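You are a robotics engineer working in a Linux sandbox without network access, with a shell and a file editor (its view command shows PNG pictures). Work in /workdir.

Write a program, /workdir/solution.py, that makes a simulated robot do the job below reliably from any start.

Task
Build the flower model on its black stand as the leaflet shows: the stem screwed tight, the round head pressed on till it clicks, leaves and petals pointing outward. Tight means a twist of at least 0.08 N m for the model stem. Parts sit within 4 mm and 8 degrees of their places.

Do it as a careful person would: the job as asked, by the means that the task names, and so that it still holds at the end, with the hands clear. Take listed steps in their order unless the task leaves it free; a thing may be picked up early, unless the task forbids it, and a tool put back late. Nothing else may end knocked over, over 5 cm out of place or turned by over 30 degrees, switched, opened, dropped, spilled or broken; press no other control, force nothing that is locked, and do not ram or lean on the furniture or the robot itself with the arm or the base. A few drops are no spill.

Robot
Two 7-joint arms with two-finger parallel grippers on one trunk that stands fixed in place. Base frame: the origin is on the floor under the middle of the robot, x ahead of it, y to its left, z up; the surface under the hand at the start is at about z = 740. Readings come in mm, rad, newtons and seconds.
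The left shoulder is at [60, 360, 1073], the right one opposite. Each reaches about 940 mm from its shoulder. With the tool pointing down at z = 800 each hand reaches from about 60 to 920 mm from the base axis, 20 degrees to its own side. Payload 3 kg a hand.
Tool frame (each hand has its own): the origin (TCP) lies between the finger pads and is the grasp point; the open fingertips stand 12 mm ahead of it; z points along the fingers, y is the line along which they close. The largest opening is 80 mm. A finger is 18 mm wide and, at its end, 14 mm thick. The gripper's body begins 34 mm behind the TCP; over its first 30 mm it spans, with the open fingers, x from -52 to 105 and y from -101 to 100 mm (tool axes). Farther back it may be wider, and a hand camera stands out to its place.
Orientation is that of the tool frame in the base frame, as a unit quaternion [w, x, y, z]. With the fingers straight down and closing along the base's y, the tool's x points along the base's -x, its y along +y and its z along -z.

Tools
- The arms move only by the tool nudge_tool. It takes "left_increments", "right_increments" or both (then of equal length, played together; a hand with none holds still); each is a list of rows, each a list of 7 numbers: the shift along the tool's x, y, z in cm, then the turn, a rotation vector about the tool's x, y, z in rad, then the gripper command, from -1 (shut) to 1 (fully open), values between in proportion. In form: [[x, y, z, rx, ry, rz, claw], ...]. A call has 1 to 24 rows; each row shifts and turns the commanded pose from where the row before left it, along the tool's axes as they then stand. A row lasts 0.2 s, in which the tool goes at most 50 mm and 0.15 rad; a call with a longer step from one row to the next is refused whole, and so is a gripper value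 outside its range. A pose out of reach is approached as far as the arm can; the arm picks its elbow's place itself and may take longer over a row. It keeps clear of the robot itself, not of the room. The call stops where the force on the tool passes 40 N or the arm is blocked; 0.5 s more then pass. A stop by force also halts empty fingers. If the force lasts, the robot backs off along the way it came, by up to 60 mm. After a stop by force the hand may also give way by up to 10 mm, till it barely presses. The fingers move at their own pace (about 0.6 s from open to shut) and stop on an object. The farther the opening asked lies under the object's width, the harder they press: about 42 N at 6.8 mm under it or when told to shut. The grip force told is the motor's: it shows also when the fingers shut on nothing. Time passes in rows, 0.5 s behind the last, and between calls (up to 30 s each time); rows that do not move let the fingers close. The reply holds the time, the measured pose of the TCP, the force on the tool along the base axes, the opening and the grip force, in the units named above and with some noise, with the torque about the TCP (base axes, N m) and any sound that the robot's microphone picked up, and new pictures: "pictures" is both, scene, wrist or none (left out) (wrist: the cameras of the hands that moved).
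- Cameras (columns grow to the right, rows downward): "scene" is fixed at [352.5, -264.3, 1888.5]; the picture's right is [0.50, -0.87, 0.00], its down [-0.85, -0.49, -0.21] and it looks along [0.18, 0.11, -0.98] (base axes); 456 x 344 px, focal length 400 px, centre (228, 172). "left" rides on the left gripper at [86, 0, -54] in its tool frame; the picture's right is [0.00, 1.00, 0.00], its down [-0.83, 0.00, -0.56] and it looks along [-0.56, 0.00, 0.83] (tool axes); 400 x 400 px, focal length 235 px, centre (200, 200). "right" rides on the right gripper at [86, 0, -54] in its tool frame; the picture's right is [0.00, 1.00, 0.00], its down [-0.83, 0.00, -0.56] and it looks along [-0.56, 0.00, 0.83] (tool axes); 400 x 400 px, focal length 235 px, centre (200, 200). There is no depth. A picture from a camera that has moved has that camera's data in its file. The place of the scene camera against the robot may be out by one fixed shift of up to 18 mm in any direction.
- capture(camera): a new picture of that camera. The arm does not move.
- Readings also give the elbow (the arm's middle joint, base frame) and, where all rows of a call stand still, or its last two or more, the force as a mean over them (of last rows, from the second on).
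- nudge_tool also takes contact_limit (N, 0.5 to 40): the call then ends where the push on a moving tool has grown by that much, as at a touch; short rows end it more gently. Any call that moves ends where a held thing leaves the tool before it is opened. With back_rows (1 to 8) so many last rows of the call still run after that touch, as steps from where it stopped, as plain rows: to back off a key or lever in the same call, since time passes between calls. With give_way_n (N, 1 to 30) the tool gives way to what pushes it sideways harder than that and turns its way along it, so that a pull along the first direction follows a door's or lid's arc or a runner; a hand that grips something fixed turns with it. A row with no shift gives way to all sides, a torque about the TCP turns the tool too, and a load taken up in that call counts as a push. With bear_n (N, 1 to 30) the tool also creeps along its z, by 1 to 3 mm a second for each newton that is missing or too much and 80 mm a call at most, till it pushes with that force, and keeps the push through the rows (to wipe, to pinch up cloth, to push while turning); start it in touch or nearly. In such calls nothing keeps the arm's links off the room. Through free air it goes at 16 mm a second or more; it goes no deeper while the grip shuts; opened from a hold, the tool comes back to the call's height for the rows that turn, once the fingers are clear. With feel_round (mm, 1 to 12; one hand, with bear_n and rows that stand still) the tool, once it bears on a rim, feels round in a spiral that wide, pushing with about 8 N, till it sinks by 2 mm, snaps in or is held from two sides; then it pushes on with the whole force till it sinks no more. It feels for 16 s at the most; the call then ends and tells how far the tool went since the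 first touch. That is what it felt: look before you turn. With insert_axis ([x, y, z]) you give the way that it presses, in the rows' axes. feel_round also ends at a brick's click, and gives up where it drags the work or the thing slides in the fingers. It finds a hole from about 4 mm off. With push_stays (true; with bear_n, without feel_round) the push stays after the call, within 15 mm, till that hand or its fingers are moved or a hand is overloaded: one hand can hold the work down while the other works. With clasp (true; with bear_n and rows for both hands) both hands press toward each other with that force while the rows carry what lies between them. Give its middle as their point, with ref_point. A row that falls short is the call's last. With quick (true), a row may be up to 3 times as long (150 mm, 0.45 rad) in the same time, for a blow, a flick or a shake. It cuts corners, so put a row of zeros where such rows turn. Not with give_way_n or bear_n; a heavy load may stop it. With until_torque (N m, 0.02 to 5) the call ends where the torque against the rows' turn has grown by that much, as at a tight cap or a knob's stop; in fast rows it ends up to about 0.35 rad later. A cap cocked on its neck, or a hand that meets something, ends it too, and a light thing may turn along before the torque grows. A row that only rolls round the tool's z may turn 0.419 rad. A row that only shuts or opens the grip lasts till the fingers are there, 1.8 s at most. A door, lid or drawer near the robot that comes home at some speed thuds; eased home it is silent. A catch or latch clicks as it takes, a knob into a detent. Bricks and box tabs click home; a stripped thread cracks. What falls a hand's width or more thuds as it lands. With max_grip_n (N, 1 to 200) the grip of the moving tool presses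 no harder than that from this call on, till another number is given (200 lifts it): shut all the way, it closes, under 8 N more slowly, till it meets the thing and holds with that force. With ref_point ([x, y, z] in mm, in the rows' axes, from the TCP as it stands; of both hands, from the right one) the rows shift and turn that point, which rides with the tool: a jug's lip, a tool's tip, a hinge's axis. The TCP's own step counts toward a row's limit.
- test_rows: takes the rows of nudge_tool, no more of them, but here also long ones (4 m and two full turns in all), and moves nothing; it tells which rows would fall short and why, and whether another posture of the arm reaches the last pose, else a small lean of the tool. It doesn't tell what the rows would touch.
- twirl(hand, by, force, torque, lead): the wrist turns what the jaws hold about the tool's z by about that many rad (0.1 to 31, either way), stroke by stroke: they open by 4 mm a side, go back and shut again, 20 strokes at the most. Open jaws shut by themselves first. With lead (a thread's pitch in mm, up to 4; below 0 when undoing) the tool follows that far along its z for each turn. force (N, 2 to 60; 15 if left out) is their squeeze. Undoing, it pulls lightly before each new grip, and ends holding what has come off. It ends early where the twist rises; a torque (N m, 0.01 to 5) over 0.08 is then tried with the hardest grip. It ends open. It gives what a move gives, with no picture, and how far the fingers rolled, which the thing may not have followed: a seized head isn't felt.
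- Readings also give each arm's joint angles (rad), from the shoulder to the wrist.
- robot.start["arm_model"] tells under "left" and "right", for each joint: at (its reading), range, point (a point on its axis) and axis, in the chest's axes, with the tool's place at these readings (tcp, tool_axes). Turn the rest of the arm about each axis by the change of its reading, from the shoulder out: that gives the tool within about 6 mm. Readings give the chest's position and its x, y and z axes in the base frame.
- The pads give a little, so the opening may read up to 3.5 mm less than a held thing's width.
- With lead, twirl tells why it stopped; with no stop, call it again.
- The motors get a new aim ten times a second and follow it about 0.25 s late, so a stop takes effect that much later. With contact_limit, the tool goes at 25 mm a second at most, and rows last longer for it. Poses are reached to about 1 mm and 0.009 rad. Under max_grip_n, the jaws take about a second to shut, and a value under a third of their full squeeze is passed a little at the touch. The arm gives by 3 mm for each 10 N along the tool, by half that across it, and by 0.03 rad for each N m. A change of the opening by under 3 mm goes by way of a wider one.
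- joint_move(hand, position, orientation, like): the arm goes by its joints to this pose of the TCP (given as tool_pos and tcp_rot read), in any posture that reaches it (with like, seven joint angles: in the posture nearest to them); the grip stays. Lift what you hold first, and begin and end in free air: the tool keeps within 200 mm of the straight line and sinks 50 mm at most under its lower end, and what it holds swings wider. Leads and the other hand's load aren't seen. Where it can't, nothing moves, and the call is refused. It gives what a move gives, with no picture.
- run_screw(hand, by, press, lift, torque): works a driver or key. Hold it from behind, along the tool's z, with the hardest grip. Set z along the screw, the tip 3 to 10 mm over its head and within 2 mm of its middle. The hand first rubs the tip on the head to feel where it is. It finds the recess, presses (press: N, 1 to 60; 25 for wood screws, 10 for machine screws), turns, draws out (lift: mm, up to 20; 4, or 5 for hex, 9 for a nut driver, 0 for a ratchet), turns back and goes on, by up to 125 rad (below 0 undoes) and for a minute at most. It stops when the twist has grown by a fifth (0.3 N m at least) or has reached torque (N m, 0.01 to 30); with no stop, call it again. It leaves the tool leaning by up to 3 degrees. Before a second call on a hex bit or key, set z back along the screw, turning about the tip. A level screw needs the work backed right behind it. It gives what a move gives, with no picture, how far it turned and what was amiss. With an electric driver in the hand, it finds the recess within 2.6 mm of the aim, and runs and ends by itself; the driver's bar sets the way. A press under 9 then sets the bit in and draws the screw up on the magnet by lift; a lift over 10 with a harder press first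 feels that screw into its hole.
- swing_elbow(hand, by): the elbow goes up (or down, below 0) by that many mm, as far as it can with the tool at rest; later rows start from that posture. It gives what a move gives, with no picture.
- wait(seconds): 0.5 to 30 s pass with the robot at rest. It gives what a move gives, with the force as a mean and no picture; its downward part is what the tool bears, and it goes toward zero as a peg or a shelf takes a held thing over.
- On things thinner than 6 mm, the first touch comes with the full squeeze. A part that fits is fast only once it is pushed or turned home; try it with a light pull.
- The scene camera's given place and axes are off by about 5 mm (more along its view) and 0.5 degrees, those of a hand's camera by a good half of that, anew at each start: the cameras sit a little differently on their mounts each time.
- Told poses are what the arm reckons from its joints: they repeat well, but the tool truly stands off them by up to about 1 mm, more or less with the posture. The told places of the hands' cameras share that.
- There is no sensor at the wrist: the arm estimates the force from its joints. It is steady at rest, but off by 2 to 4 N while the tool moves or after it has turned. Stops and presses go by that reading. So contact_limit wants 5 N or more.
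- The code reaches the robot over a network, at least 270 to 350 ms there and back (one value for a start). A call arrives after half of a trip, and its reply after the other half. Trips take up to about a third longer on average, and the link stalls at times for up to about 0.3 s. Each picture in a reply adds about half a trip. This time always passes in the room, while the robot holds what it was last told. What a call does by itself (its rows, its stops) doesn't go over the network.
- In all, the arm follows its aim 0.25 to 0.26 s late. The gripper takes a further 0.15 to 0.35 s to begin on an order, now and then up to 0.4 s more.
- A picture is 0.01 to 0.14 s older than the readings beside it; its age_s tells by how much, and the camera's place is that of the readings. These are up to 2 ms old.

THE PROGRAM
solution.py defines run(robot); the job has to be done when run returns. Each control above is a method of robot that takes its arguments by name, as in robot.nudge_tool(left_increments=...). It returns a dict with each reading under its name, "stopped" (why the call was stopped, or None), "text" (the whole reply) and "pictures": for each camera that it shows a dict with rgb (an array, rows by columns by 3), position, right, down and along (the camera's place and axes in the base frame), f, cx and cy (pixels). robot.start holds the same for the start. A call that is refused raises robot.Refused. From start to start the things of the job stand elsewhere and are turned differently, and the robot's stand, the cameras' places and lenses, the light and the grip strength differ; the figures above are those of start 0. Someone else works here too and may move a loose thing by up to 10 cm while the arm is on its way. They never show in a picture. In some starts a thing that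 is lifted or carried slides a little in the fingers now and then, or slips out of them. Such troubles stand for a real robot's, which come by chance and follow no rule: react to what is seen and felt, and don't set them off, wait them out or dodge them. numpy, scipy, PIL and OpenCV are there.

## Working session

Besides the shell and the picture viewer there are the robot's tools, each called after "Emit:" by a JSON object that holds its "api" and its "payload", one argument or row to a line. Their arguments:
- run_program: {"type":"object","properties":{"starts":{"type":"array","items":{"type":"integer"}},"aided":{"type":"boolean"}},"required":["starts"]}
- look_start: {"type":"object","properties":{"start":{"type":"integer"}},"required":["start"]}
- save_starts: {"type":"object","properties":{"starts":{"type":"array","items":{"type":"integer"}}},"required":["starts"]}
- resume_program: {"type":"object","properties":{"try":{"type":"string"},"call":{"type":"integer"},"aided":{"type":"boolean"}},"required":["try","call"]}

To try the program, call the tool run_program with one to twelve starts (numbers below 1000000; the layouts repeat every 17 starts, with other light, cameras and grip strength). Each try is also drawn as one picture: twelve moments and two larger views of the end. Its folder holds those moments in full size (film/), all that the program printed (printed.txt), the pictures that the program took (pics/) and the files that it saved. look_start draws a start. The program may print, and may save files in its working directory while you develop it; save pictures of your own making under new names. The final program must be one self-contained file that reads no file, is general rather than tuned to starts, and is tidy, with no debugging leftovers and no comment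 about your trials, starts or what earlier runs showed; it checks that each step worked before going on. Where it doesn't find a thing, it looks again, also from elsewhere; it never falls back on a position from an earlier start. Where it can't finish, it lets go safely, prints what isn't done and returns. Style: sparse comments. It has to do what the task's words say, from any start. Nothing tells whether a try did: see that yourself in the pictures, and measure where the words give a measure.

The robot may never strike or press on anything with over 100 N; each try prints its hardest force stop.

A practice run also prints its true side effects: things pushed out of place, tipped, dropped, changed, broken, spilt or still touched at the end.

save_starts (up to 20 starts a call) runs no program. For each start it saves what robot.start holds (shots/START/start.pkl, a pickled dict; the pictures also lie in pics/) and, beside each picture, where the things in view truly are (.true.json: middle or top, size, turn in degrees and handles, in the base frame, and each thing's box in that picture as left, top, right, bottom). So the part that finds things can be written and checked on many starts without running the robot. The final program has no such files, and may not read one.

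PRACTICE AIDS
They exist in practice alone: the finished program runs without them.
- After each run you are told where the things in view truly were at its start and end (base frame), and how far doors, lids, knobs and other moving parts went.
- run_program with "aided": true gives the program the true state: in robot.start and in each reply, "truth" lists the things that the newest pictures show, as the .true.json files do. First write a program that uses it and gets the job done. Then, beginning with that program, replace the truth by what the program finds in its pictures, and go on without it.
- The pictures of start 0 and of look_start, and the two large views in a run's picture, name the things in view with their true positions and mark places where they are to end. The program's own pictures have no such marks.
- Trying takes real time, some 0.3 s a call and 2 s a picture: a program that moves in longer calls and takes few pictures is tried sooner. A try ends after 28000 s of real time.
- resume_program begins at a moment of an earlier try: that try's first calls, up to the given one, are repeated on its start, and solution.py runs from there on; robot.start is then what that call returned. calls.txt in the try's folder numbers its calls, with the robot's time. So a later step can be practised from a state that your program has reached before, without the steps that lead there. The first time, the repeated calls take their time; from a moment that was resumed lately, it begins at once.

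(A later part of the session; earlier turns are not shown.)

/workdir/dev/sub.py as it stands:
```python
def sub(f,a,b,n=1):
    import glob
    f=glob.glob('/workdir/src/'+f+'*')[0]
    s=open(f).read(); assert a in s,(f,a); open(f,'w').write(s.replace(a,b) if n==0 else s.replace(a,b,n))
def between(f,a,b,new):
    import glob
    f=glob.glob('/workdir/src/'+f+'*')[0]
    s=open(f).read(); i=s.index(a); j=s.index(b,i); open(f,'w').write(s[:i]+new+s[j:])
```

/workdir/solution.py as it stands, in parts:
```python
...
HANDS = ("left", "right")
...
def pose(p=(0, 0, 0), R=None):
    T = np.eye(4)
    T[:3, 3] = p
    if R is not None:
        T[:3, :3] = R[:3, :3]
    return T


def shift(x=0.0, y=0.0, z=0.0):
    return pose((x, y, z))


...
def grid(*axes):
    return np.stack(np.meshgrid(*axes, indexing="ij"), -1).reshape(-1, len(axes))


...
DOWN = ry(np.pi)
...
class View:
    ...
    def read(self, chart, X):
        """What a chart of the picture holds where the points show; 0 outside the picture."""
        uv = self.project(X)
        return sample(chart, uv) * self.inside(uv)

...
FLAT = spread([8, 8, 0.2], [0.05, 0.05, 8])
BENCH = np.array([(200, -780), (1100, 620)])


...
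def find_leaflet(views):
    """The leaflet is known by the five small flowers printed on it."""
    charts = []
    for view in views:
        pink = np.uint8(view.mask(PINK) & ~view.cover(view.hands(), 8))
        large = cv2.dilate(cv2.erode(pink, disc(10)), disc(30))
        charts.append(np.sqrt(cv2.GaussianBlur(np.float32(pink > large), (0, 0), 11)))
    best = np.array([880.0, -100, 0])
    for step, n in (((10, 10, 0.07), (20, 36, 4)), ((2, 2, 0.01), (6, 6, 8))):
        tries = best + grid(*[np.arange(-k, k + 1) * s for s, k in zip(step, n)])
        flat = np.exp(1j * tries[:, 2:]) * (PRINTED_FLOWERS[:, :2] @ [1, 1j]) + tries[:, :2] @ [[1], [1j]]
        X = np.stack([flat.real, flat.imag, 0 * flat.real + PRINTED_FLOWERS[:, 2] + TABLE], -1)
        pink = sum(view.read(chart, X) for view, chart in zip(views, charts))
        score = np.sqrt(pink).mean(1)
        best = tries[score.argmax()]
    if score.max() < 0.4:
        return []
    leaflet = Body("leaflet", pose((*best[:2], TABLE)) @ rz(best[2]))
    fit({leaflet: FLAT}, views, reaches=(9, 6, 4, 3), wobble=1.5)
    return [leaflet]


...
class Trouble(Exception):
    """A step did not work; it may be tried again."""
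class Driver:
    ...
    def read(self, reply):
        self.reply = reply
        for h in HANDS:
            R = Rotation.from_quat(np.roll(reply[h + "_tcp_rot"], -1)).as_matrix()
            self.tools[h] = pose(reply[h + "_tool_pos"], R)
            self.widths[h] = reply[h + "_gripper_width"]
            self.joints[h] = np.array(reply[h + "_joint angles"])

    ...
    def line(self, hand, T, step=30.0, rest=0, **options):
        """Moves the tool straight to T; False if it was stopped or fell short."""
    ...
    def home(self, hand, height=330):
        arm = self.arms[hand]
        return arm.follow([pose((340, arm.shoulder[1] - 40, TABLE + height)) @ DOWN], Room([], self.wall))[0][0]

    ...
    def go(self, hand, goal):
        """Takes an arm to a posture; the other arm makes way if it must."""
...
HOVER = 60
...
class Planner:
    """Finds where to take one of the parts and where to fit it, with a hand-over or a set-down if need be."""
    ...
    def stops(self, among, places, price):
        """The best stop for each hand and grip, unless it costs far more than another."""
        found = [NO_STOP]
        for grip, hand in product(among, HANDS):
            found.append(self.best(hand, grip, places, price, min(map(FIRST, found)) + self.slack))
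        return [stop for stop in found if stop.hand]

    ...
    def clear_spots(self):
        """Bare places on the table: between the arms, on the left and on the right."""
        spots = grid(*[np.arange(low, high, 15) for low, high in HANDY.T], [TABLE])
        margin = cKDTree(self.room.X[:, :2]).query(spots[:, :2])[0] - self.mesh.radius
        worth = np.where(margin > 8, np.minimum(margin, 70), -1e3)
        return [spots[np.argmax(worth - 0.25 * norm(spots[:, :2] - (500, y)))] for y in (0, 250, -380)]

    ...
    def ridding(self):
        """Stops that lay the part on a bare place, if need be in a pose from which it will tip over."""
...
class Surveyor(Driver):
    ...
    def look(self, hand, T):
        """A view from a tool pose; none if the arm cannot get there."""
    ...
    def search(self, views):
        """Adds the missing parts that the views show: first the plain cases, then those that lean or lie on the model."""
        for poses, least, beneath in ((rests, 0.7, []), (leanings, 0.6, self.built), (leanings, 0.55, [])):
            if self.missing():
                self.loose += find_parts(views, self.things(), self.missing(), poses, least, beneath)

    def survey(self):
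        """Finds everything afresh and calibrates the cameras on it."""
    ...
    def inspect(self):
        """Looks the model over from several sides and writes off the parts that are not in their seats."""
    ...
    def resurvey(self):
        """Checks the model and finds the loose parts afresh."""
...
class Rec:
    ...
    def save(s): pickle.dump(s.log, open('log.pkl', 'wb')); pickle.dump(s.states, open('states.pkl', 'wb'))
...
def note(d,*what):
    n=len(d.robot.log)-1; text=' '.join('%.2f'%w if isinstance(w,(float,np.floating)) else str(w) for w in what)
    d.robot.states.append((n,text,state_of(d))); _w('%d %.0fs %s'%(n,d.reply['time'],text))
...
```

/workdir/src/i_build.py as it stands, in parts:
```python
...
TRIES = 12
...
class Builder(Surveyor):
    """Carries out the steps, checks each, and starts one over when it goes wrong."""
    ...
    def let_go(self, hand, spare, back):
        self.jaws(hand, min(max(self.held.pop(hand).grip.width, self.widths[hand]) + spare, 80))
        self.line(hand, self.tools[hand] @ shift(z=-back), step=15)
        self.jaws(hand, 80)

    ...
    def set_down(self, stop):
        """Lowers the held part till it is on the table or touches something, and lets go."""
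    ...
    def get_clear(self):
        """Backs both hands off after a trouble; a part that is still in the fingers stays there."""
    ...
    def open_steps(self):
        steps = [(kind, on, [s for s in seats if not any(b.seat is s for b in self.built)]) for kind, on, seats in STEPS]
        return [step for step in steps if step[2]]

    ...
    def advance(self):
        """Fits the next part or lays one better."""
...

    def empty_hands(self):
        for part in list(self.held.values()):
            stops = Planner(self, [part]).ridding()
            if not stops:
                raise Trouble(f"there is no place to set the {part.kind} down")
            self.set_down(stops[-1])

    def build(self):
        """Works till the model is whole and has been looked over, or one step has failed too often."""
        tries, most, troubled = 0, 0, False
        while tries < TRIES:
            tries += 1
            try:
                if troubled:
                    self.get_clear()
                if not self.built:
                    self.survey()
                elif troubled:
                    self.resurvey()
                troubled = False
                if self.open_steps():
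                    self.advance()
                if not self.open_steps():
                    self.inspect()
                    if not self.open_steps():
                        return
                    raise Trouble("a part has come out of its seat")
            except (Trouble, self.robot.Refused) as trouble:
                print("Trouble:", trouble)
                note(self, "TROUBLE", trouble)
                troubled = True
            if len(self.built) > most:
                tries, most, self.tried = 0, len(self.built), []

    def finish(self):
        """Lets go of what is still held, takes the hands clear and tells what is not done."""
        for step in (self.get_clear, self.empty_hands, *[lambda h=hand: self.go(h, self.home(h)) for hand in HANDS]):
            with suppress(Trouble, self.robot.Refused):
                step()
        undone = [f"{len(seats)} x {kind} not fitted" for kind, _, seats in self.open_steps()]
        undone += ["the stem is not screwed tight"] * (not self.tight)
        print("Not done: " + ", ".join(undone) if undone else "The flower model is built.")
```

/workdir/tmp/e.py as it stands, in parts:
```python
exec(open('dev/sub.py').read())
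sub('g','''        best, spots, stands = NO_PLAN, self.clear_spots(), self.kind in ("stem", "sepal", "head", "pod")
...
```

```bash
cd /workdir && cat src/c_vision.py src/e_arms.py
```

```text
# ---------------------------------------------------------------- fitting shapes to pictures

SWELL = 0.3  # pixels by which blur may make a whole contour look too wide or too narrow
ROUGH = 0.2  # mm by which a shape may be off the real thing


class Body:
    """A shape at a pose; while a hand holds it, the pose is in that hand's tool frame."""

    def __init__(self, kind, T, mesh=None, hand=None):
        self.kind, self.T, self.hand = kind, T, hand
        self.mesh = mesh or SHAPES[kind]
        self.match = 0.0
        self.seen = 0
        self.tally = {}
        self.base = self.seat = self.grip = None

    def at(self, tools):
        return tools[self.hand] @ self.T if self.hand else self.T

    def middle(self):
        return carry(self.T, self.mesh.middle)

    def merit(self):
        return self.seen * self.match ** 3


def likeness(colour, rgb):
    """How much white-balanced pixels look like a colour: about 1 on it and 0 off it."""
    log = np.log(rgb + 4)
    a, b = log[..., 0] - log[..., 1], log[..., 2] - log[..., 1]
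    if colour in (BLACK, HOLE):
        return -log[..., 1] / 0.6
    if colour == WHITE:
        return log[..., 1] / 0.6
    if colour == GREEN:
        m = np.minimum(-a / 0.4, (b - 2 * a + 0.1) / 0.5 + 8 * np.maximum(3.95 - log[..., 1], 0))
    elif colour == LIME:
        m = np.minimum(np.minimum(-b / 0.7, (0.12 - a) / 0.28), (2 * a - b + 0.25) / 0.5)
    elif colour == PINK:
        m = np.minimum((a + b) / 0.32, a / 0.2)
    elif colour == PURPLE:
        m = np.minimum(a / 0.45, (b + 0.05) / 0.35)
    elif colour == YELLOW:
        m = np.minimum((-b - 0.35) / 0.6, (a + 0.1) / 0.3)
    elif colour == WOOD:
        m = np.minimum(np.minimum(a / 0.2, -b / 0.28), (b + 1.1) / 0.4)
    else:
        m = np.minimum(1.2 - np.hypot(a, b) / 0.35, (log[..., 1] - 3.6) / 0.7)
    return np.clip(m, 0, 1)


class Lens:
    """What is learnt of one camera: its colour gains and how it truly sits on its mount."""

    def __init__(self):
        self.gain = np.ones(3, np.float32)
        self.T = np.eye(4)

    def balance(self, views):
        """Sets the gains so that the table comes out mid grey."""
        log = np.log(np.vstack([v.raw[10:260:4, ::4].reshape(-1, 3) for v in views]) + 1.0)
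        table = (norm(log[:, ::2] - log[:, 1:2]) < 0.4) & (log[:, 1] > np.percentile(log[:, 1], 35))
        self.gain = np.float32(130 / np.exp(np.median(log[table], 0)))


class View:
    """A picture from a hand's camera, with both hands as they stood."""

    def __init__(self, picture, lens, tools, widths, hand, held=()):
        self.raw, self.lens, self.tools, self.widths = picture["rgb"], lens, dict(tools), dict(widths)
        self.hand, self.held = hand, list(held)
        self.f, self.centre = picture["f"], np.array([picture["cx"], picture["cy"]]) - 0.5
        self.size = np.array(self.raw.shape[1::-1])
        self.T = np.eye(4)
        self.masks = {}

    def camera(self):
        return self.tools[self.hand] @ CAMERA @ self.lens.T @ self.T

    def rgb(self):
        return cv2.GaussianBlur(self.raw.astype(np.float32), (0, 0), 0.55) * self.lens.gain

    def pixels(self, Xc):
        return Xc[..., :2] / np.maximum(Xc[..., 2:], 1) * self.f + self.centre

    def project(self, X):
        return self.pixels(carry(inv(self.camera()), X))

    def inside(self, uv, margin=0):
        return ((uv >= margin) & (uv <= self.size - 1 - margin)).all(-1)

    def read(self, chart, X):
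        """What a chart of the picture holds where the points show; 0 outside the picture."""
        uv = self.project(X)
        return sample(chart, uv) * self.inside(uv)

    def hands(self):
        return self.held + [Body("hand", T, mesh, h) for h in HANDS for mesh, T in hand_shapes(self.widths[h])]

    def ground(self, uv, z):
        """Where a pixel's ray meets a height."""
        T = self.camera()
        ray = T[:3, :3] @ np.r_[(uv - self.centre) / self.f, 1]
        return T[:3, 3] + ray * (z - T[2, 3]) / min(ray[2], -1e-3)

    def cover(self, bodies, grow=3):
        mask = np.zeros(self.raw.shape[:2], np.uint8)
        for body in bodies:
            for corners in np.int32(Drawn(body, self).tri * 4):
                cv2.fillConvexPoly(mask, corners, 1, shift=2)
        return (cv2.dilate if grow > 0 else cv2.erode)(mask, disc(abs(grow))) > 0

    def mask(self, *colours):
        if colours not in self.masks:
            rgb = self.rgb()
            like = np.max([likeness(colour, rgb) for colour in colours], 0)
            sure = (like > 0.5) & (np.ptp(cv2.blur(rgb, (3, 3)), axis=2) > 9)
            self.masks[colours] = cv2.dilate(np.uint8(sure), disc(1)) > 0
        return self.masks[colours]


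def disc(radius):
    return cv2.getStructuringElement(cv2.MORPH_ELLIPSE, (2 * radius + 1,) * 2)


def sample(image, uv):
    flat = uv.reshape(-1, 2).astype(np.float32)
    rows = np.vstack([flat, np.zeros((-len(flat) % 1024 + 1024, 2), np.float32)]).reshape(-1, 1024, 2)
    out = cv2.remap(image, rows, None, cv2.INTER_LINEAR, borderMode=cv2.BORDER_REPLICATE)
    return out.reshape((-1,) + image.shape[2:])[:len(flat)].reshape(uv.shape[:-1] + image.shape[2:])


class Drawn:
    """A body as one view sees it."""

    def __init__(self, body, view):
        self.mesh = mesh = body.mesh
        self.T = inv(view.camera()) @ body.at(view.tools)
        self.X = carry(self.T, mesh.V)
        self.uv = view.pixels(self.X)
        tri, z = self.uv[mesh.F], self.X[mesh.F, 2]
        a, b = tri[:, 1] - tri[:, 0], tri[:, 2] - tri[:, 0]
        self.front = (a[:, 0] * b[:, 1] - a[:, 1] * b[:, 0] < -1e-6) & (z.min(1) > 8)
        self.faces = np.flatnonzero(self.front)
        self.tri, self.z = tri[self.front], z[self.front]
        self.low, self.high = self.tri.min(1), self.tri.max(1)

    def nearest(self, uv):
        """Depth and face of the surface at each pixel (inf and -1 off the body)."""
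        depth, face = np.full(len(uv), np.inf), np.full(len(uv), -1)
        if not len(self.faces):
            return depth, face
        near = np.flatnonzero(((uv >= self.low.min(0)) & (uv <= self.high.max(0))).all(1))
        u, v = uv[near, :1], uv[near, 1:]
        i, j = np.nonzero((u >= self.low[:, 0]) & (u <= self.high[:, 0])
                          & (v >= self.low[:, 1]) & (v <= self.high[:, 1]))
        i = near[i]
        d = self.tri[j] - uv[i, None]
        w = d[:, [2, 0, 1], 0] * d[:, [1, 2, 0], 1] - d[:, [1, 2, 0], 0] * d[:, [2, 0, 1], 1]
        hit = (w >= 0).all(1)
        i, j, w = i[hit], j[hit], w[hit]
        z = w.sum(1) / (w / self.z[j]).sum(1)
        order = np.argsort(-z)
        depth[i[order]], face[i[order]] = z[order], self.faces[j[order]]
        return depth, face

    def outline(self, view, others, gap):
        """Visible points of the contour: edge, share along it, pixel, outward normal, colour."""
        mesh = self.mesh
        edges = np.flatnonzero(self.front[mesh.sides[:, 0]] & ~np.append(self.front, False)[mesh.sides[:, 1]])
        along = self.uv[mesh.E[edges, 1]] - self.uv[mesh.E[edges, 0]]
        length = np.minimum(norm(along), 400)
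        ends = np.cumsum(length)
        at = np.arange(gap / 2, length.sum(), gap)
        k = np.searchsorted(ends, at)
        edge, t = edges[k], (1 - (ends[k] - at) / length[k])[:, None]
        X = self.X[mesh.E[edge, 0]] * (1 - t) + self.X[mesh.E[edge, 1]] * t
        uv, normal = view.pixels(X), unit(along[k, ::-1] * [-1, 1])
        own = mesh.sides[edge, 0]
        colour, n = mesh.colour[own], len(uv)
        depth, face = self.nearest(np.vstack([uv - 0.3 * normal, uv + 2 * normal]))
        flat = mesh.sides[edge, 1] < 0
        ok = view.inside(uv, 4) & (colour != GREY) & (face[:n] >= 0) & (mesh.piece[face[:n]] == mesh.piece[own])
        ok &= (face[n:] < 0) | (mesh.colour[face[n:]] != colour) & (flat | (depth[n:] > X[:, 2]))
        probes = np.vstack([uv - 2 * normal, uv + 2.5 * normal])
        for other in others:
            depth, face = other.nearest(probes)
            ok &= (depth[:n] > X[:, 2] - 0.5) & (depth[n:] > X[:, 2] - 3)
            ok &= (face[n:] < 0) | (other.mesh.colour[face[n:]] != colour) | flat
        return edge[ok], t[ok], uv[ok], normal[ok], colour[ok]


def find_edges(rgb, uv, normal, colour, reach):
    """Along each normal, the offset at which the colour ends, and how plainly it does."""
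    half = int(2 * reach) + 10
    s = np.arange(-half, half + 1) * 0.5
    line = uv[:, None] + s[:, None] * normal[:, None]
    aside = (normal[:, ::-1] * [-0.7, 0.7])[:, None]
    strip = (sample(rgb, line + aside) + sample(rgb, line - aside)) / 2
    like = np.zeros(strip.shape[:2], np.float32)
    for c in np.unique(colour):
        like[colour == c] = likeness(c, strip[colour == c])
    kernel = np.float32([[1, 2, 3, 3, 2, 0, -2, -3, -3, -2, -1]]) / 11
    step = cv2.filter2D(like, -1, kernel)
    contrast = np.minimum(norm(cv2.filter2D(np.log(strip + 4), -1, kernel)) / 0.35, 0.6)
    step += contrast * (colour == CREAM)[:, None]
    score = np.tanh(1.2 * step) * (1 - 0.5 * (s / reach) ** 2)
    k = np.argmax(np.where(abs(s) <= reach, score, -1), 1)
    row = np.arange(len(k))
    plain = np.clip(step[row, k] / 0.35 - 0.4, 0, 1)
    change = unit(strip[row, k + 4] - strip[row, k - 4])
    near = k[:, None] + np.arange(-6, 7)
    slope = np.einsum("nkc,nc->nk", strip[row[:, None], near + 1] - strip[row[:, None], near - 1], change)
    peak = 3 + np.argmax(slope[:, 3:-3], 1)
    weight = np.maximum(slope - 0.45 * slope[row, peak, None], 1e-6) * (abs(np.arange(13) - peak[:, None]) <= 3)
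    return (weight * s[near]).sum(1) / weight.sum(1), plain


def spread(move, turn, frame=np.eye(4)):
    """The six likely errors of a pose known to within move (mm) and turn (degrees) in a frame of its body."""
    A = np.kron(np.eye(2), frame[:3, :3])
    A[:3, 3:] = np.cross(frame[:3, 3], frame[:3, :3].T).T
    return A * np.r_[np.broadcast_to(move, 3), np.broadcast_to(turn, 3) * DEG]


def fit(free, views, others=(), reaches=(8, 5, 3, 2), wobble=0.5, lenses=(), joined=()):
    """Moves bodies till their contours lie on the edges in the views.

    free maps each body to the spread of its pose; the joined ones may also shift as a whole. Each view's
    pose may give by about wobble, and the mounts of the given lenses are adjusted too.
    """
    for view in views:
        view.T = np.eye(4)
    errors = dict(free)
    errors.update({view: spread(w, w / 4) for view, w in zip(views, np.broadcast_to(wobble, len(views))) if w})
    errors.update({lens: spread(3, 0.5) for lens in lenses})
    slot = {thing: slice(6 * i, 6 * i + 6) for i, thing in enumerate(errors)}
    prior = {thing: thing.T if thing in free else np.eye(4) for thing in errors}
    own = block_diag(*errors.values())
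    shared = np.vstack([spread([2, 2, 1], [0.3, 0.3, 2], inv(thing.T) @ joined[0].T) if thing in joined else np.zeros((6, 6))
                        for thing in errors])
    stiffness = np.linalg.inv(own @ own.T + shared @ shared.T)
    images = [view.rgb() for view in views]
    fixed = [[Drawn(b, view) for b in list(others) + view.hands() if b not in free] for view in views]
    for reach in reaches:
        found = []
        for view, rgb, around in zip(views, images, fixed):
            drawn = {body: Drawn(body, view) for body in free}
            for body, d in drawn.items():
                rest = around + [o for o in drawn.values() if o is not d]
                edge, t, uv, normal, colour = d.outline(view, rest, 2.0 if reach < 5 else 3.0)
                if len(edge):
                    offset, plain = find_edges(rgb, uv, normal, colour, reach)
                    X = body.mesh.V[body.mesh.E[edge, 0]] * (1 - t) + body.mesh.V[body.mesh.E[edge, 1]] * t
                    found.append((body, view, X, uv + offset[:, None] * normal, normal, plain))
        for scale in (0.5, 0.35, 0.25):
            H = stiffness.copy()
            g = -stiffness @ np.concatenate([untwist(inv(prior[thing]) @ thing.T) for thing in errors])
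            tally = {body: {} for body in free}
            for body, view, X, target, normal, plain in found:
                T = inv(view.camera()) @ body.at(view.tools)
                Xc = carry(T, X)
                miss = ((target - view.pixels(Xc)) * normal).sum(1)
                pull = np.c_[normal, -(normal * Xc[:, :2]).sum(1) / Xc[:, 2]] * view.f / Xc[:, 2:]
                J = np.zeros((len(X), len(g)))
                J[:, slot[body]] = np.c_[pull @ T[:3, :3], np.cross(X, pull @ T[:3, :3])]
                for thing in (view, view.lens):
                    if thing in slot:
                        J[:, slot[thing]] = -np.c_[pull, np.cross(Xc, pull)]
                near = view.f / Xc[:, 2]
                noise = (0.3 + 0.15 * reach) ** 2 + 5 * ROUGH ** 2 * near ** 3
                weight = plain / (1 + (miss / (scale * reach + ROUGH * near)) ** 2) ** 1.5 / noise
                swell = weight / np.sqrt(weight.sum() + 1 / (SWELL + ROUGH * near.mean()) ** 2)
                H += J.T @ (J * weight[:, None]) - np.outer(swell @ J, swell @ J)
                g += J.T @ (weight * miss) - (swell @ J) * (swell @ miss)
                tally[body][view] = np.sum((abs(miss) < np.maximum(1, 0.7 * near)) & (plain > 0.3)), len(X)
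            step = np.linalg.solve(H, g)
            for thing in errors:
                thing.T = thing.T @ twist(step[slot[thing]])
    for body in free:
        good, body.seen = np.sum([(0, 0)] + list(tally[body].values()), 0)
        body.match = good / max(body.seen, 12)
        body.tally = tally[body]


# ---------------------------------------------------------------- the arms and the room they need

class Arm:
    """Kinematics of one arm; the left one mirrors the right."""

    UPPER, FORE, WRIST = np.array([82.5, 0, 316]), np.array([-82.5, 0, 384]), np.array([-88.0, 0, 207])
    BALLS = np.array([65, 65, 65, 68, 68, 62, 62, 60, 50, 45, 55, 55, 55, 52, 50.0])

    def __init__(self, hand, start):
        model = start["arm_model"][hand]
        self.shoulder = np.add(model["point"][0], start["chest position"])
        self.low, self.high = np.transpose(model["range"])
        self.side = np.sign(model["axis"][0][2])
        self.signs = np.array([self.side, 1] * 3 + [self.side])

    def forward(self, q):
        """The tool's pose, and the middles of the balls that cover the links."""
        a = q * self.signs
        upper = pose(self.shoulder) @ rz(a[0]) @ ry(a[1]) @ rz(a[2])
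        elbow = upper @ pose(self.UPPER) @ ry(a[3])
        fore = elbow @ pose(self.FORE) @ rz(a[4])
        tool = fore @ ry(a[5]) @ pose(self.WRIST) @ rz(a[6])
        bulge = [(0, y * self.side, z) for y, z in
                 ((0, -324), (0, -254), (0, -184), (45, -124), (75, -64), (75, 0), (0, 0))]
        return tool, np.vstack([carry(upper, np.outer([120, 220, 300], UP)), carry(elbow, [(0, 55, 0), (0, -55, 0)]),
                                carry(fore, bulge), carry(tool, np.outer([-212, -165, -130], UP))])

    def postures(self, T, wall):
        """All sound joint angles for a tool pose, each with a cost."""
        last = np.arange(self.low[6] + 0.1, self.high[6] - 0.1, 0.035) * self.side
        last, branch = np.tile(last, 2), np.repeat([1, -1], len(last))
        R = T[:3, :3] @ Rotation.from_euler("z", -last[:, None]).as_matrix()
        wrist = T[:3, 3] - self.shoulder - R @ self.WRIST
        a, b = norm(self.UPPER), norm(self.FORE)
        bend = (norm(wrist) ** 2 - a * a - b * b) / (2 * a * b)
        q4 = 0.467 + np.arccos(np.clip(bend, -1, 1))
        w4 = self.FORE + Rotation.from_euler("y", -q4[:, None]).apply(self.UPPER)
        w6 = np.einsum("nji,nj->ni", R, wrist)
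        lean = w4[:, 2] / np.hypot(w6[:, 0], w6[:, 2])
        ok = (bend < 0.985) & (abs(lean) < 1)
        if not ok.any():
            return np.zeros((0, 7)), np.zeros(0)
        R, q4, w4, w6, last = R[ok], q4[ok], w4[ok], w6[ok], last[ok]
        q6 = wrap(branch[ok] * np.arccos(lean[ok]) - np.arctan2(w6[:, 0], w6[:, 2]))
        q5 = wrap(np.arctan2(0, w4[:, 0]) - np.arctan2(w6[:, 1], np.cos(q6) * w6[:, 0] + np.sin(q6) * w6[:, 2]))
        R = R @ Rotation.from_euler("YZY", -np.c_[q6, q5, q4]).as_matrix()
        flip = np.where(R[:, 2, 0] < 0, 1, -1)
        q = np.c_[np.arctan2(flip * R[:, 1, 2], flip * R[:, 0, 2]), flip * np.arccos(np.clip(R[:, 2, 2], -1, 1)),
                  np.arctan2(flip * R[:, 2, 1], -flip * R[:, 2, 0]), q4, q5, q6, last] * self.signs
        slack = np.minimum(q - self.low, self.high - q)
        room = wall - (self.shoulder[1] + R[:, 1] @ self.UPPER + 55 * abs(R[:, 1, 1]) + 68)
        cost = (8 * R[:, 2, 1] ** 2 + 0.3 * q[:, 2] ** 2 + 0.25 * q[:, 4] ** 2 + 0.02 * (q[:, 6] + 0.8) ** 2
                + (np.maximum(0.45 - slack, 0) ** 2).sum(1) * 12 + np.maximum(1.2 - q4, 0) ** 2 * 8
                + np.maximum(1 - room / 60, 0) ** 2 * 3)
        ok = (slack.min(1) > 0.1) & (room > 12) & (abs(q[:, 4]) < 2) & (abs(R[:, 2, 1]) < 0.75)
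        return q[ok], cost[ok]

    def follow(self, poses, room, like=None):
        """The best postures for poses passed in one go with the links clear, and their cost; None if there are none."""
        options = []
        for T in poses:
            options.append(self.postures(T, room.wall))
            if not len(options[-1][0]):
                return None
        chain, total = [options[0][0]], options[0][1]
        if like is not None:
            total = total + 50 * norm(chain[0] - like) ** 2
        for q, cost in options[1:]:
            gap = cdist(chain[-1], q)
            chain.append(q[gap.argmin(1)])
            total = total + cost[gap.argmin(1)] + np.where(gap.min(1) > 1.0, np.inf, 0)
        for best in np.argsort(total)[:np.isfinite(total).sum()][:40:3]:
            if all(room.link_gap(self.forward(q[best])[1]) > 6 for q in chain):
                return [q[best] for q in chain], total[best] / len(poses)
        return None


def boxes(*spans):
    spans = np.array(spans, float).reshape(-1, 3, 2)
    return spans.mean(2), np.ptp(spans, axis=2) / 2


FINGER_BOXES = boxes((-9, 9, 0, 14.5, -6, 12), (-9.5, 9.5, 8, 20, -14, -6), (-10.5, 10.5, 10, 25.5, -36, -14))
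PALM_BOXES = boxes((-19, 19, -101, 101, -44, -34), (-30, 30, -103, 103, -160, -44), (-52, -28, -18, 18, -81, -43),
                   (28, 85, -6, 6, -100, -68), (-48, 48, -48, 48, -260, -105))
CAMERA_BOXES = boxes((-18, 18, -12.5, 12.5, -27, 1))
CORNERS = grid([-1, 1], [-1, 1], [-1, 1])


def box_gap(x, y, z, middle, half):
    """The least distance of points from boxes; below 0 inside them."""
    if not len(x):
        return np.inf
    dx, dy, dz = [abs(v - middle[:, i, None]) - half[:, i, None] for i, v in enumerate((x, y, z))]
    deepest = np.maximum(np.maximum(dx, dy), dz).min()
    return deepest if deepest < 0 else np.sqrt(sum(np.maximum(d, 0) ** 2 for d in (dx, dy, dz)).min())


def finger_gap(X, width):
    x, y, z = X[(abs(X[:, 0]) < 45) & (abs(X[:, 1]) < 100) & (abs(X[:, 2] + 12) < 60)].T
    return box_gap(x, abs(y) - width / 2, z, *FINGER_BOXES)


def palm_gap(X):
    X = X[(abs(X[:, 0] - 25) < 115) & (abs(X[:, 1]) < 140) & (X[:, 2] < 2)]
    return min(box_gap(*X.T, *PALM_BOXES), box_gap(*carry(inv(CAMERA), X).T, *CAMERA_BOXES))


@lru_cache(256)
def hand_corners(width):
    finger, palm, camera = [(middle[:, None] + half[:, None] * CORNERS).reshape(-1, 3)
                            for middle, half in (FINGER_BOXES, PALM_BOXES, CAMERA_BOXES)]
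    finger = finger + [0, width / 2, 0]
    return np.vstack([finger, finger * [1, -1, 1], palm, carry(CAMERA, camera)])


def hands_gap(T, width, other_width):
    """The least distance between two hands that hold one part; T is the second in the first's frame."""
    X = np.vstack([carry(T @ P, mesh.cloud(4)[0]) for mesh, P in hand_shapes(other_width)])
    return min(palm_gap(X), finger_gap(X, width), finger_gap(X, other_width))


def arm_gap(one, other):
    """The least distance between two arms, each given as (tool pose, ball middles, opening)."""
    ends = []
    for tool, balls, width in (one, other):
        X = np.vstack([balls] + [carry(tool @ T, mesh.cloud(18)[0]) for mesh, T in hand_shapes(width)])
        ends.append((X, np.r_[Arm.BALLS, np.full(len(X) - len(balls), 3)]))
    (A, ra), (B, rb) = ends
    return (cdist(A, B) - ra[:, None] - rb).min()


class Room:
    """What a hand must keep clear of: the table, the wall on the left and the given bodies."""

    def __init__(self, bodies, wall):
        self.wall = wall
        X = np.vstack([np.zeros((1, 3))] + [carry(b.T, b.mesh.cloud(3 if b.mesh.radius < 80 else 6)[0])
                                            for b in bodies])
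        self.tree = cKDTree(X)
        self.X = X[np.argsort(-X[:, 2])][:np.sum(X[:, 2] > TABLE + 1)]
        self.depths = -self.X[:, 2]

    def hand_gap(self, T, width):
        corners = carry(T, hand_corners(width))
        low = corners[:, 2].min()
        X = carry(inv(T), self.X[:np.searchsorted(self.depths, 35 - low)])
        return min(low - TABLE, self.wall - corners[:, 1].max(), finger_gap(X, width), palm_gap(X), 35)

    def link_gap(self, balls):
        gaps = np.minimum(self.tree.query(balls, distance_upper_bound=150)[0] - 12, self.wall - balls[:, 1])
        return (gaps - Arm.BALLS)[:-2].min()

    def body_gap(self, mesh, T):
        X = carry(T, mesh.cloud(5)[0])
        return min(self.tree.query(X, distance_upper_bound=60)[0].min() - 4, self.wall - X[:, 1].max(), 56)
```

```bash
cd /workdir && cp -r src old/src6 && cat > tmp/e1.py <<'EOF'
exec(open('dev/sub.py').read())
between('i','    def empty_hands(self):','    def build(self):','''    def empty_hands(self):
        """Sets down what is still held; at worst it is lowered over a bare place till it touches."""
        for hand, part in list(self.held.items()):
            planner = Planner(self, [part])
            with suppress(Trouble):
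                if stops := planner.ridding():
                    self.set_down(stops[-1])
            spot = pose(planner.clear_spots()[1 + HANDS.index(hand)]) @ DOWN
            if hand in self.held and self.look(hand, shift(z=200) @ spot):
                self.line(hand, shift(z=14) @ spot, step=5, contact_limit=9)
                self.let_go(hand, 10, HOVER)

''')
s=open('src/i_build.py').read()
i=s.index('    def build(self):')
s=s[:i]+'''    def build(self):
        """Works till the model is whole and has been looked over; False if one step has failed too often."""
        tries, most, troubled = 0, 0, False
        while tries < TRIES:
            tries += 1
            try:
                if troubled:
                    self.get_clear()
                if not self.built:
                    self.survey()
                elif troubled:
                    self.resurvey()
                troubled = False
                if self.open_steps():
                    self.advance()
                if not self.open_steps():
                    self.inspect()
                    if not self.open_steps():
                        return True
                    raise Trouble("a part has come out of its seat")
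            except Exception as trouble:
                print(f"{type(trouble).__name__}: {trouble}")
                note(self, "TROUBLE", trouble, traceback.format_exc()[-700:] * (not isinstance(trouble, Trouble)))
                troubled = True
            if len(self.built) > most:
                tries, most, self.tried = 0, len(self.built), []
        return False

    def finish(self, checked):
        """Lets go of what is still held, takes the hands clear and tells what is not done."""
        for step in (self.get_clear, self.empty_hands, *[lambda h=hand: self.go(h, self.home(h)) for hand in HANDS]):
            try:
                step()
            except Exception as trouble:
                print(f"{type(trouble).__name__}: {trouble}")
        undone = [f"{len(seats)} x {kind} not fitted" for kind, _, seats in self.open_steps()]
        undone += ["the stem is not screwed tight"] * (not self.tight)
        undone += ["the model was not looked over"] * (not checked)
        undone += [f"the {hand} hand still holds a {part.kind}" for hand, part in self.held.items()]
        print("Not done: " + ", ".join(undone) if undone else "The flower model is built.")


'''
open('src/i_build.py','w').write(s)
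sub('d','''    best = np.array([880.0, -100, 0])
    for step, n in (((10, 10, 0.07), (20, 36, 4)), ((2, 2, 0.01), (6, 6, 8))):
        tries = best + grid(*[np.arange(-k, k + 1) * s for s, k in zip(step, n)])
''','''    low, high = FAR_SIDE
    for steps in ((10, 10, 0.07), (2, 2, 0.01)):
        tries = grid(*map(np.arange, low, high + 1e-3, steps))
''')
sub('d','''        best = tries[score.argmax()]
''','''        best = tries[score.argmax()]
        low, high = best - (12, 12, 0.08), best + (12, 12, 0.08)
''')
sub('d','''BENCH = np.array([(200, -780), (1100, 620)])
''','''BENCH = np.array([(200, -780), (1100, 620)])  # the ranges of x and y that are searched
FAR_SIDE = np.array([(680, -460, -0.28), (1080, 260, 0.28)])  # the same for the leaflet, with its yaw
''')
EOF
python tmp/e1.py && cat > tmp/run_dev.py <<'EOF'
def run(robot):
    robot=Rec(robot); d=Builder(robot); t=time.time()
    try: d.finish(d.build())
    except Exception: print(traceback.format_exc()[-700:])
    robot.save(); print('real %.0f cpu %.0f'%(time.time()-t,time.process_time()))
EOF
cat > dev/final.py <<'EOF'
import glob,re,sys
s=''.join(open(f).read() for f in sorted(glob.glob('/workdir/src/*.py')))
L=[l for l in s.split('\n') if not re.match(r'^\s*note\(',l) and not l.endswith('# dev')]
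s='\n'.join(L).rstrip('\n')+'''


def run(robot):
    builder = Builder(robot)
    builder.finish(builder.build())
'''
open(sys.argv[1] if len(sys.argv)>1 else '/workdir/solution.py','w').write(s)
compile(s,'x','exec')
for i,l in enumerate(s.split('\n')):
    if len(l)>120 or re.search(r'\b(note|brief|traceback|pickle)\b',l): print(i+1,len(l),l)
import ast,collections
t=ast.parse(s); names=collections.Counter(re.findall(r'[A-Za-z_]\w*',s))
for n in ast.walk(t):
    k=n.name if isinstance(n,(ast.FunctionDef,ast.ClassDef)) else n.id if isinstance(n,ast.Name) and isinstance(n.ctx,ast.Store) else n.attr if isinstance(n,ast.Attribute) and isinstance(n.ctx,ast.Store) else (n.asname or n.name) if isinstance(n,ast.alias) else None
    if k and names[k]==1 and k!='run': print('unused',k)
for f in ast.walk(t):
    if isinstance(f,ast.FunctionDef):
        st={n.id for n in ast.walk(f) if isinstance(n,ast.Name) and isinstance(n.ctx,ast.Store)}|{a.arg for a in f.args.args}
        ld={n.id for n in ast.walk(f) if isinstance(n,ast.Name) and isinstance(n.ctx,ast.Load)}
        if st-ld-{'_','self'}: print('unused local',f.name,st-ld-{'_','self'})
print(len(s.split('\n')),'lines',len(s),'chars')
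EOF
python dev/final.py tmp/final.py; grep -n "finish()" dev/*.py tmp/run_*.py
```

```text
509 125     shared = np.vstack([spread([2, 2, 1], [0.3, 0.3, 2], inv(thing.T) @ joined[0].T) if thing in joined else np.zeros((6, 6))
1044 122         self.line(hand, self.aims[hand], rest=7, bear_n=force, insert_axis=(-self.tools[hand][2, :3]).tolist(), **options)
1346 124             for x, side, height, yaw, pitch in grid([420, 540], [0, -200, 120], [150, 240, 340], [0, -0.6, 0.6], [0, -0.6]):
1377 125                 ranked = sorted([(s.cost + 3 * lean ** 2, s) for s, lean in zip(stops, leans) if lean < MAX_LEAN], key=FIRST)
1416 121         ways = [np.linspace(0, far * direction, far // 8) for far in (50, 80, 120, 170, 240) for direction in directions]
1516 122         """Adds the missing parts that the views show: first the plain cases, then those that lean or lie on the model."""
1570 124         return found > 0.3 * shown - 0.05 and (part.match > 0.4 or part.seen < 30) and length < mm and angle < degrees * DEG
1719 126         slid = max([refined(body, [0.8, 0.5, 5], [0.7, 4, 1.5], 9) for body in slipped([0], [0], [2, 6, 10])], key=likelihood)
1789 122             if min(room.hand_gap(limb[0], 80), room.link_gap(limb[1]) + 10, *[arm_gap(limb, l) - 10 for l in limbs]) < 25:
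1791 123             view = View(self.robot.start["pictures"][free], self.lenses[free], {hand: T, free: limb[0]}, self.widths, free)
1918 121         if not self.gauge(views, [0, 1.5], [placed] * (part.kind not in CORE)) or not self.seated(placed, views, 3.5, 8):
1934 121                 part.grip = Grip(inv(part.T), part.grip.width if final else self.widths[hand], part.grip.cost + 3, final)
1941 121         steps = [(kind, on, [s for s in seats if not any(b.seat is s for b in self.built)]) for kind, on, seats in STEPS]
2082 lines 102364 chars
tmp/run_stress.py:21:    try: d.build(); d.finish()
```

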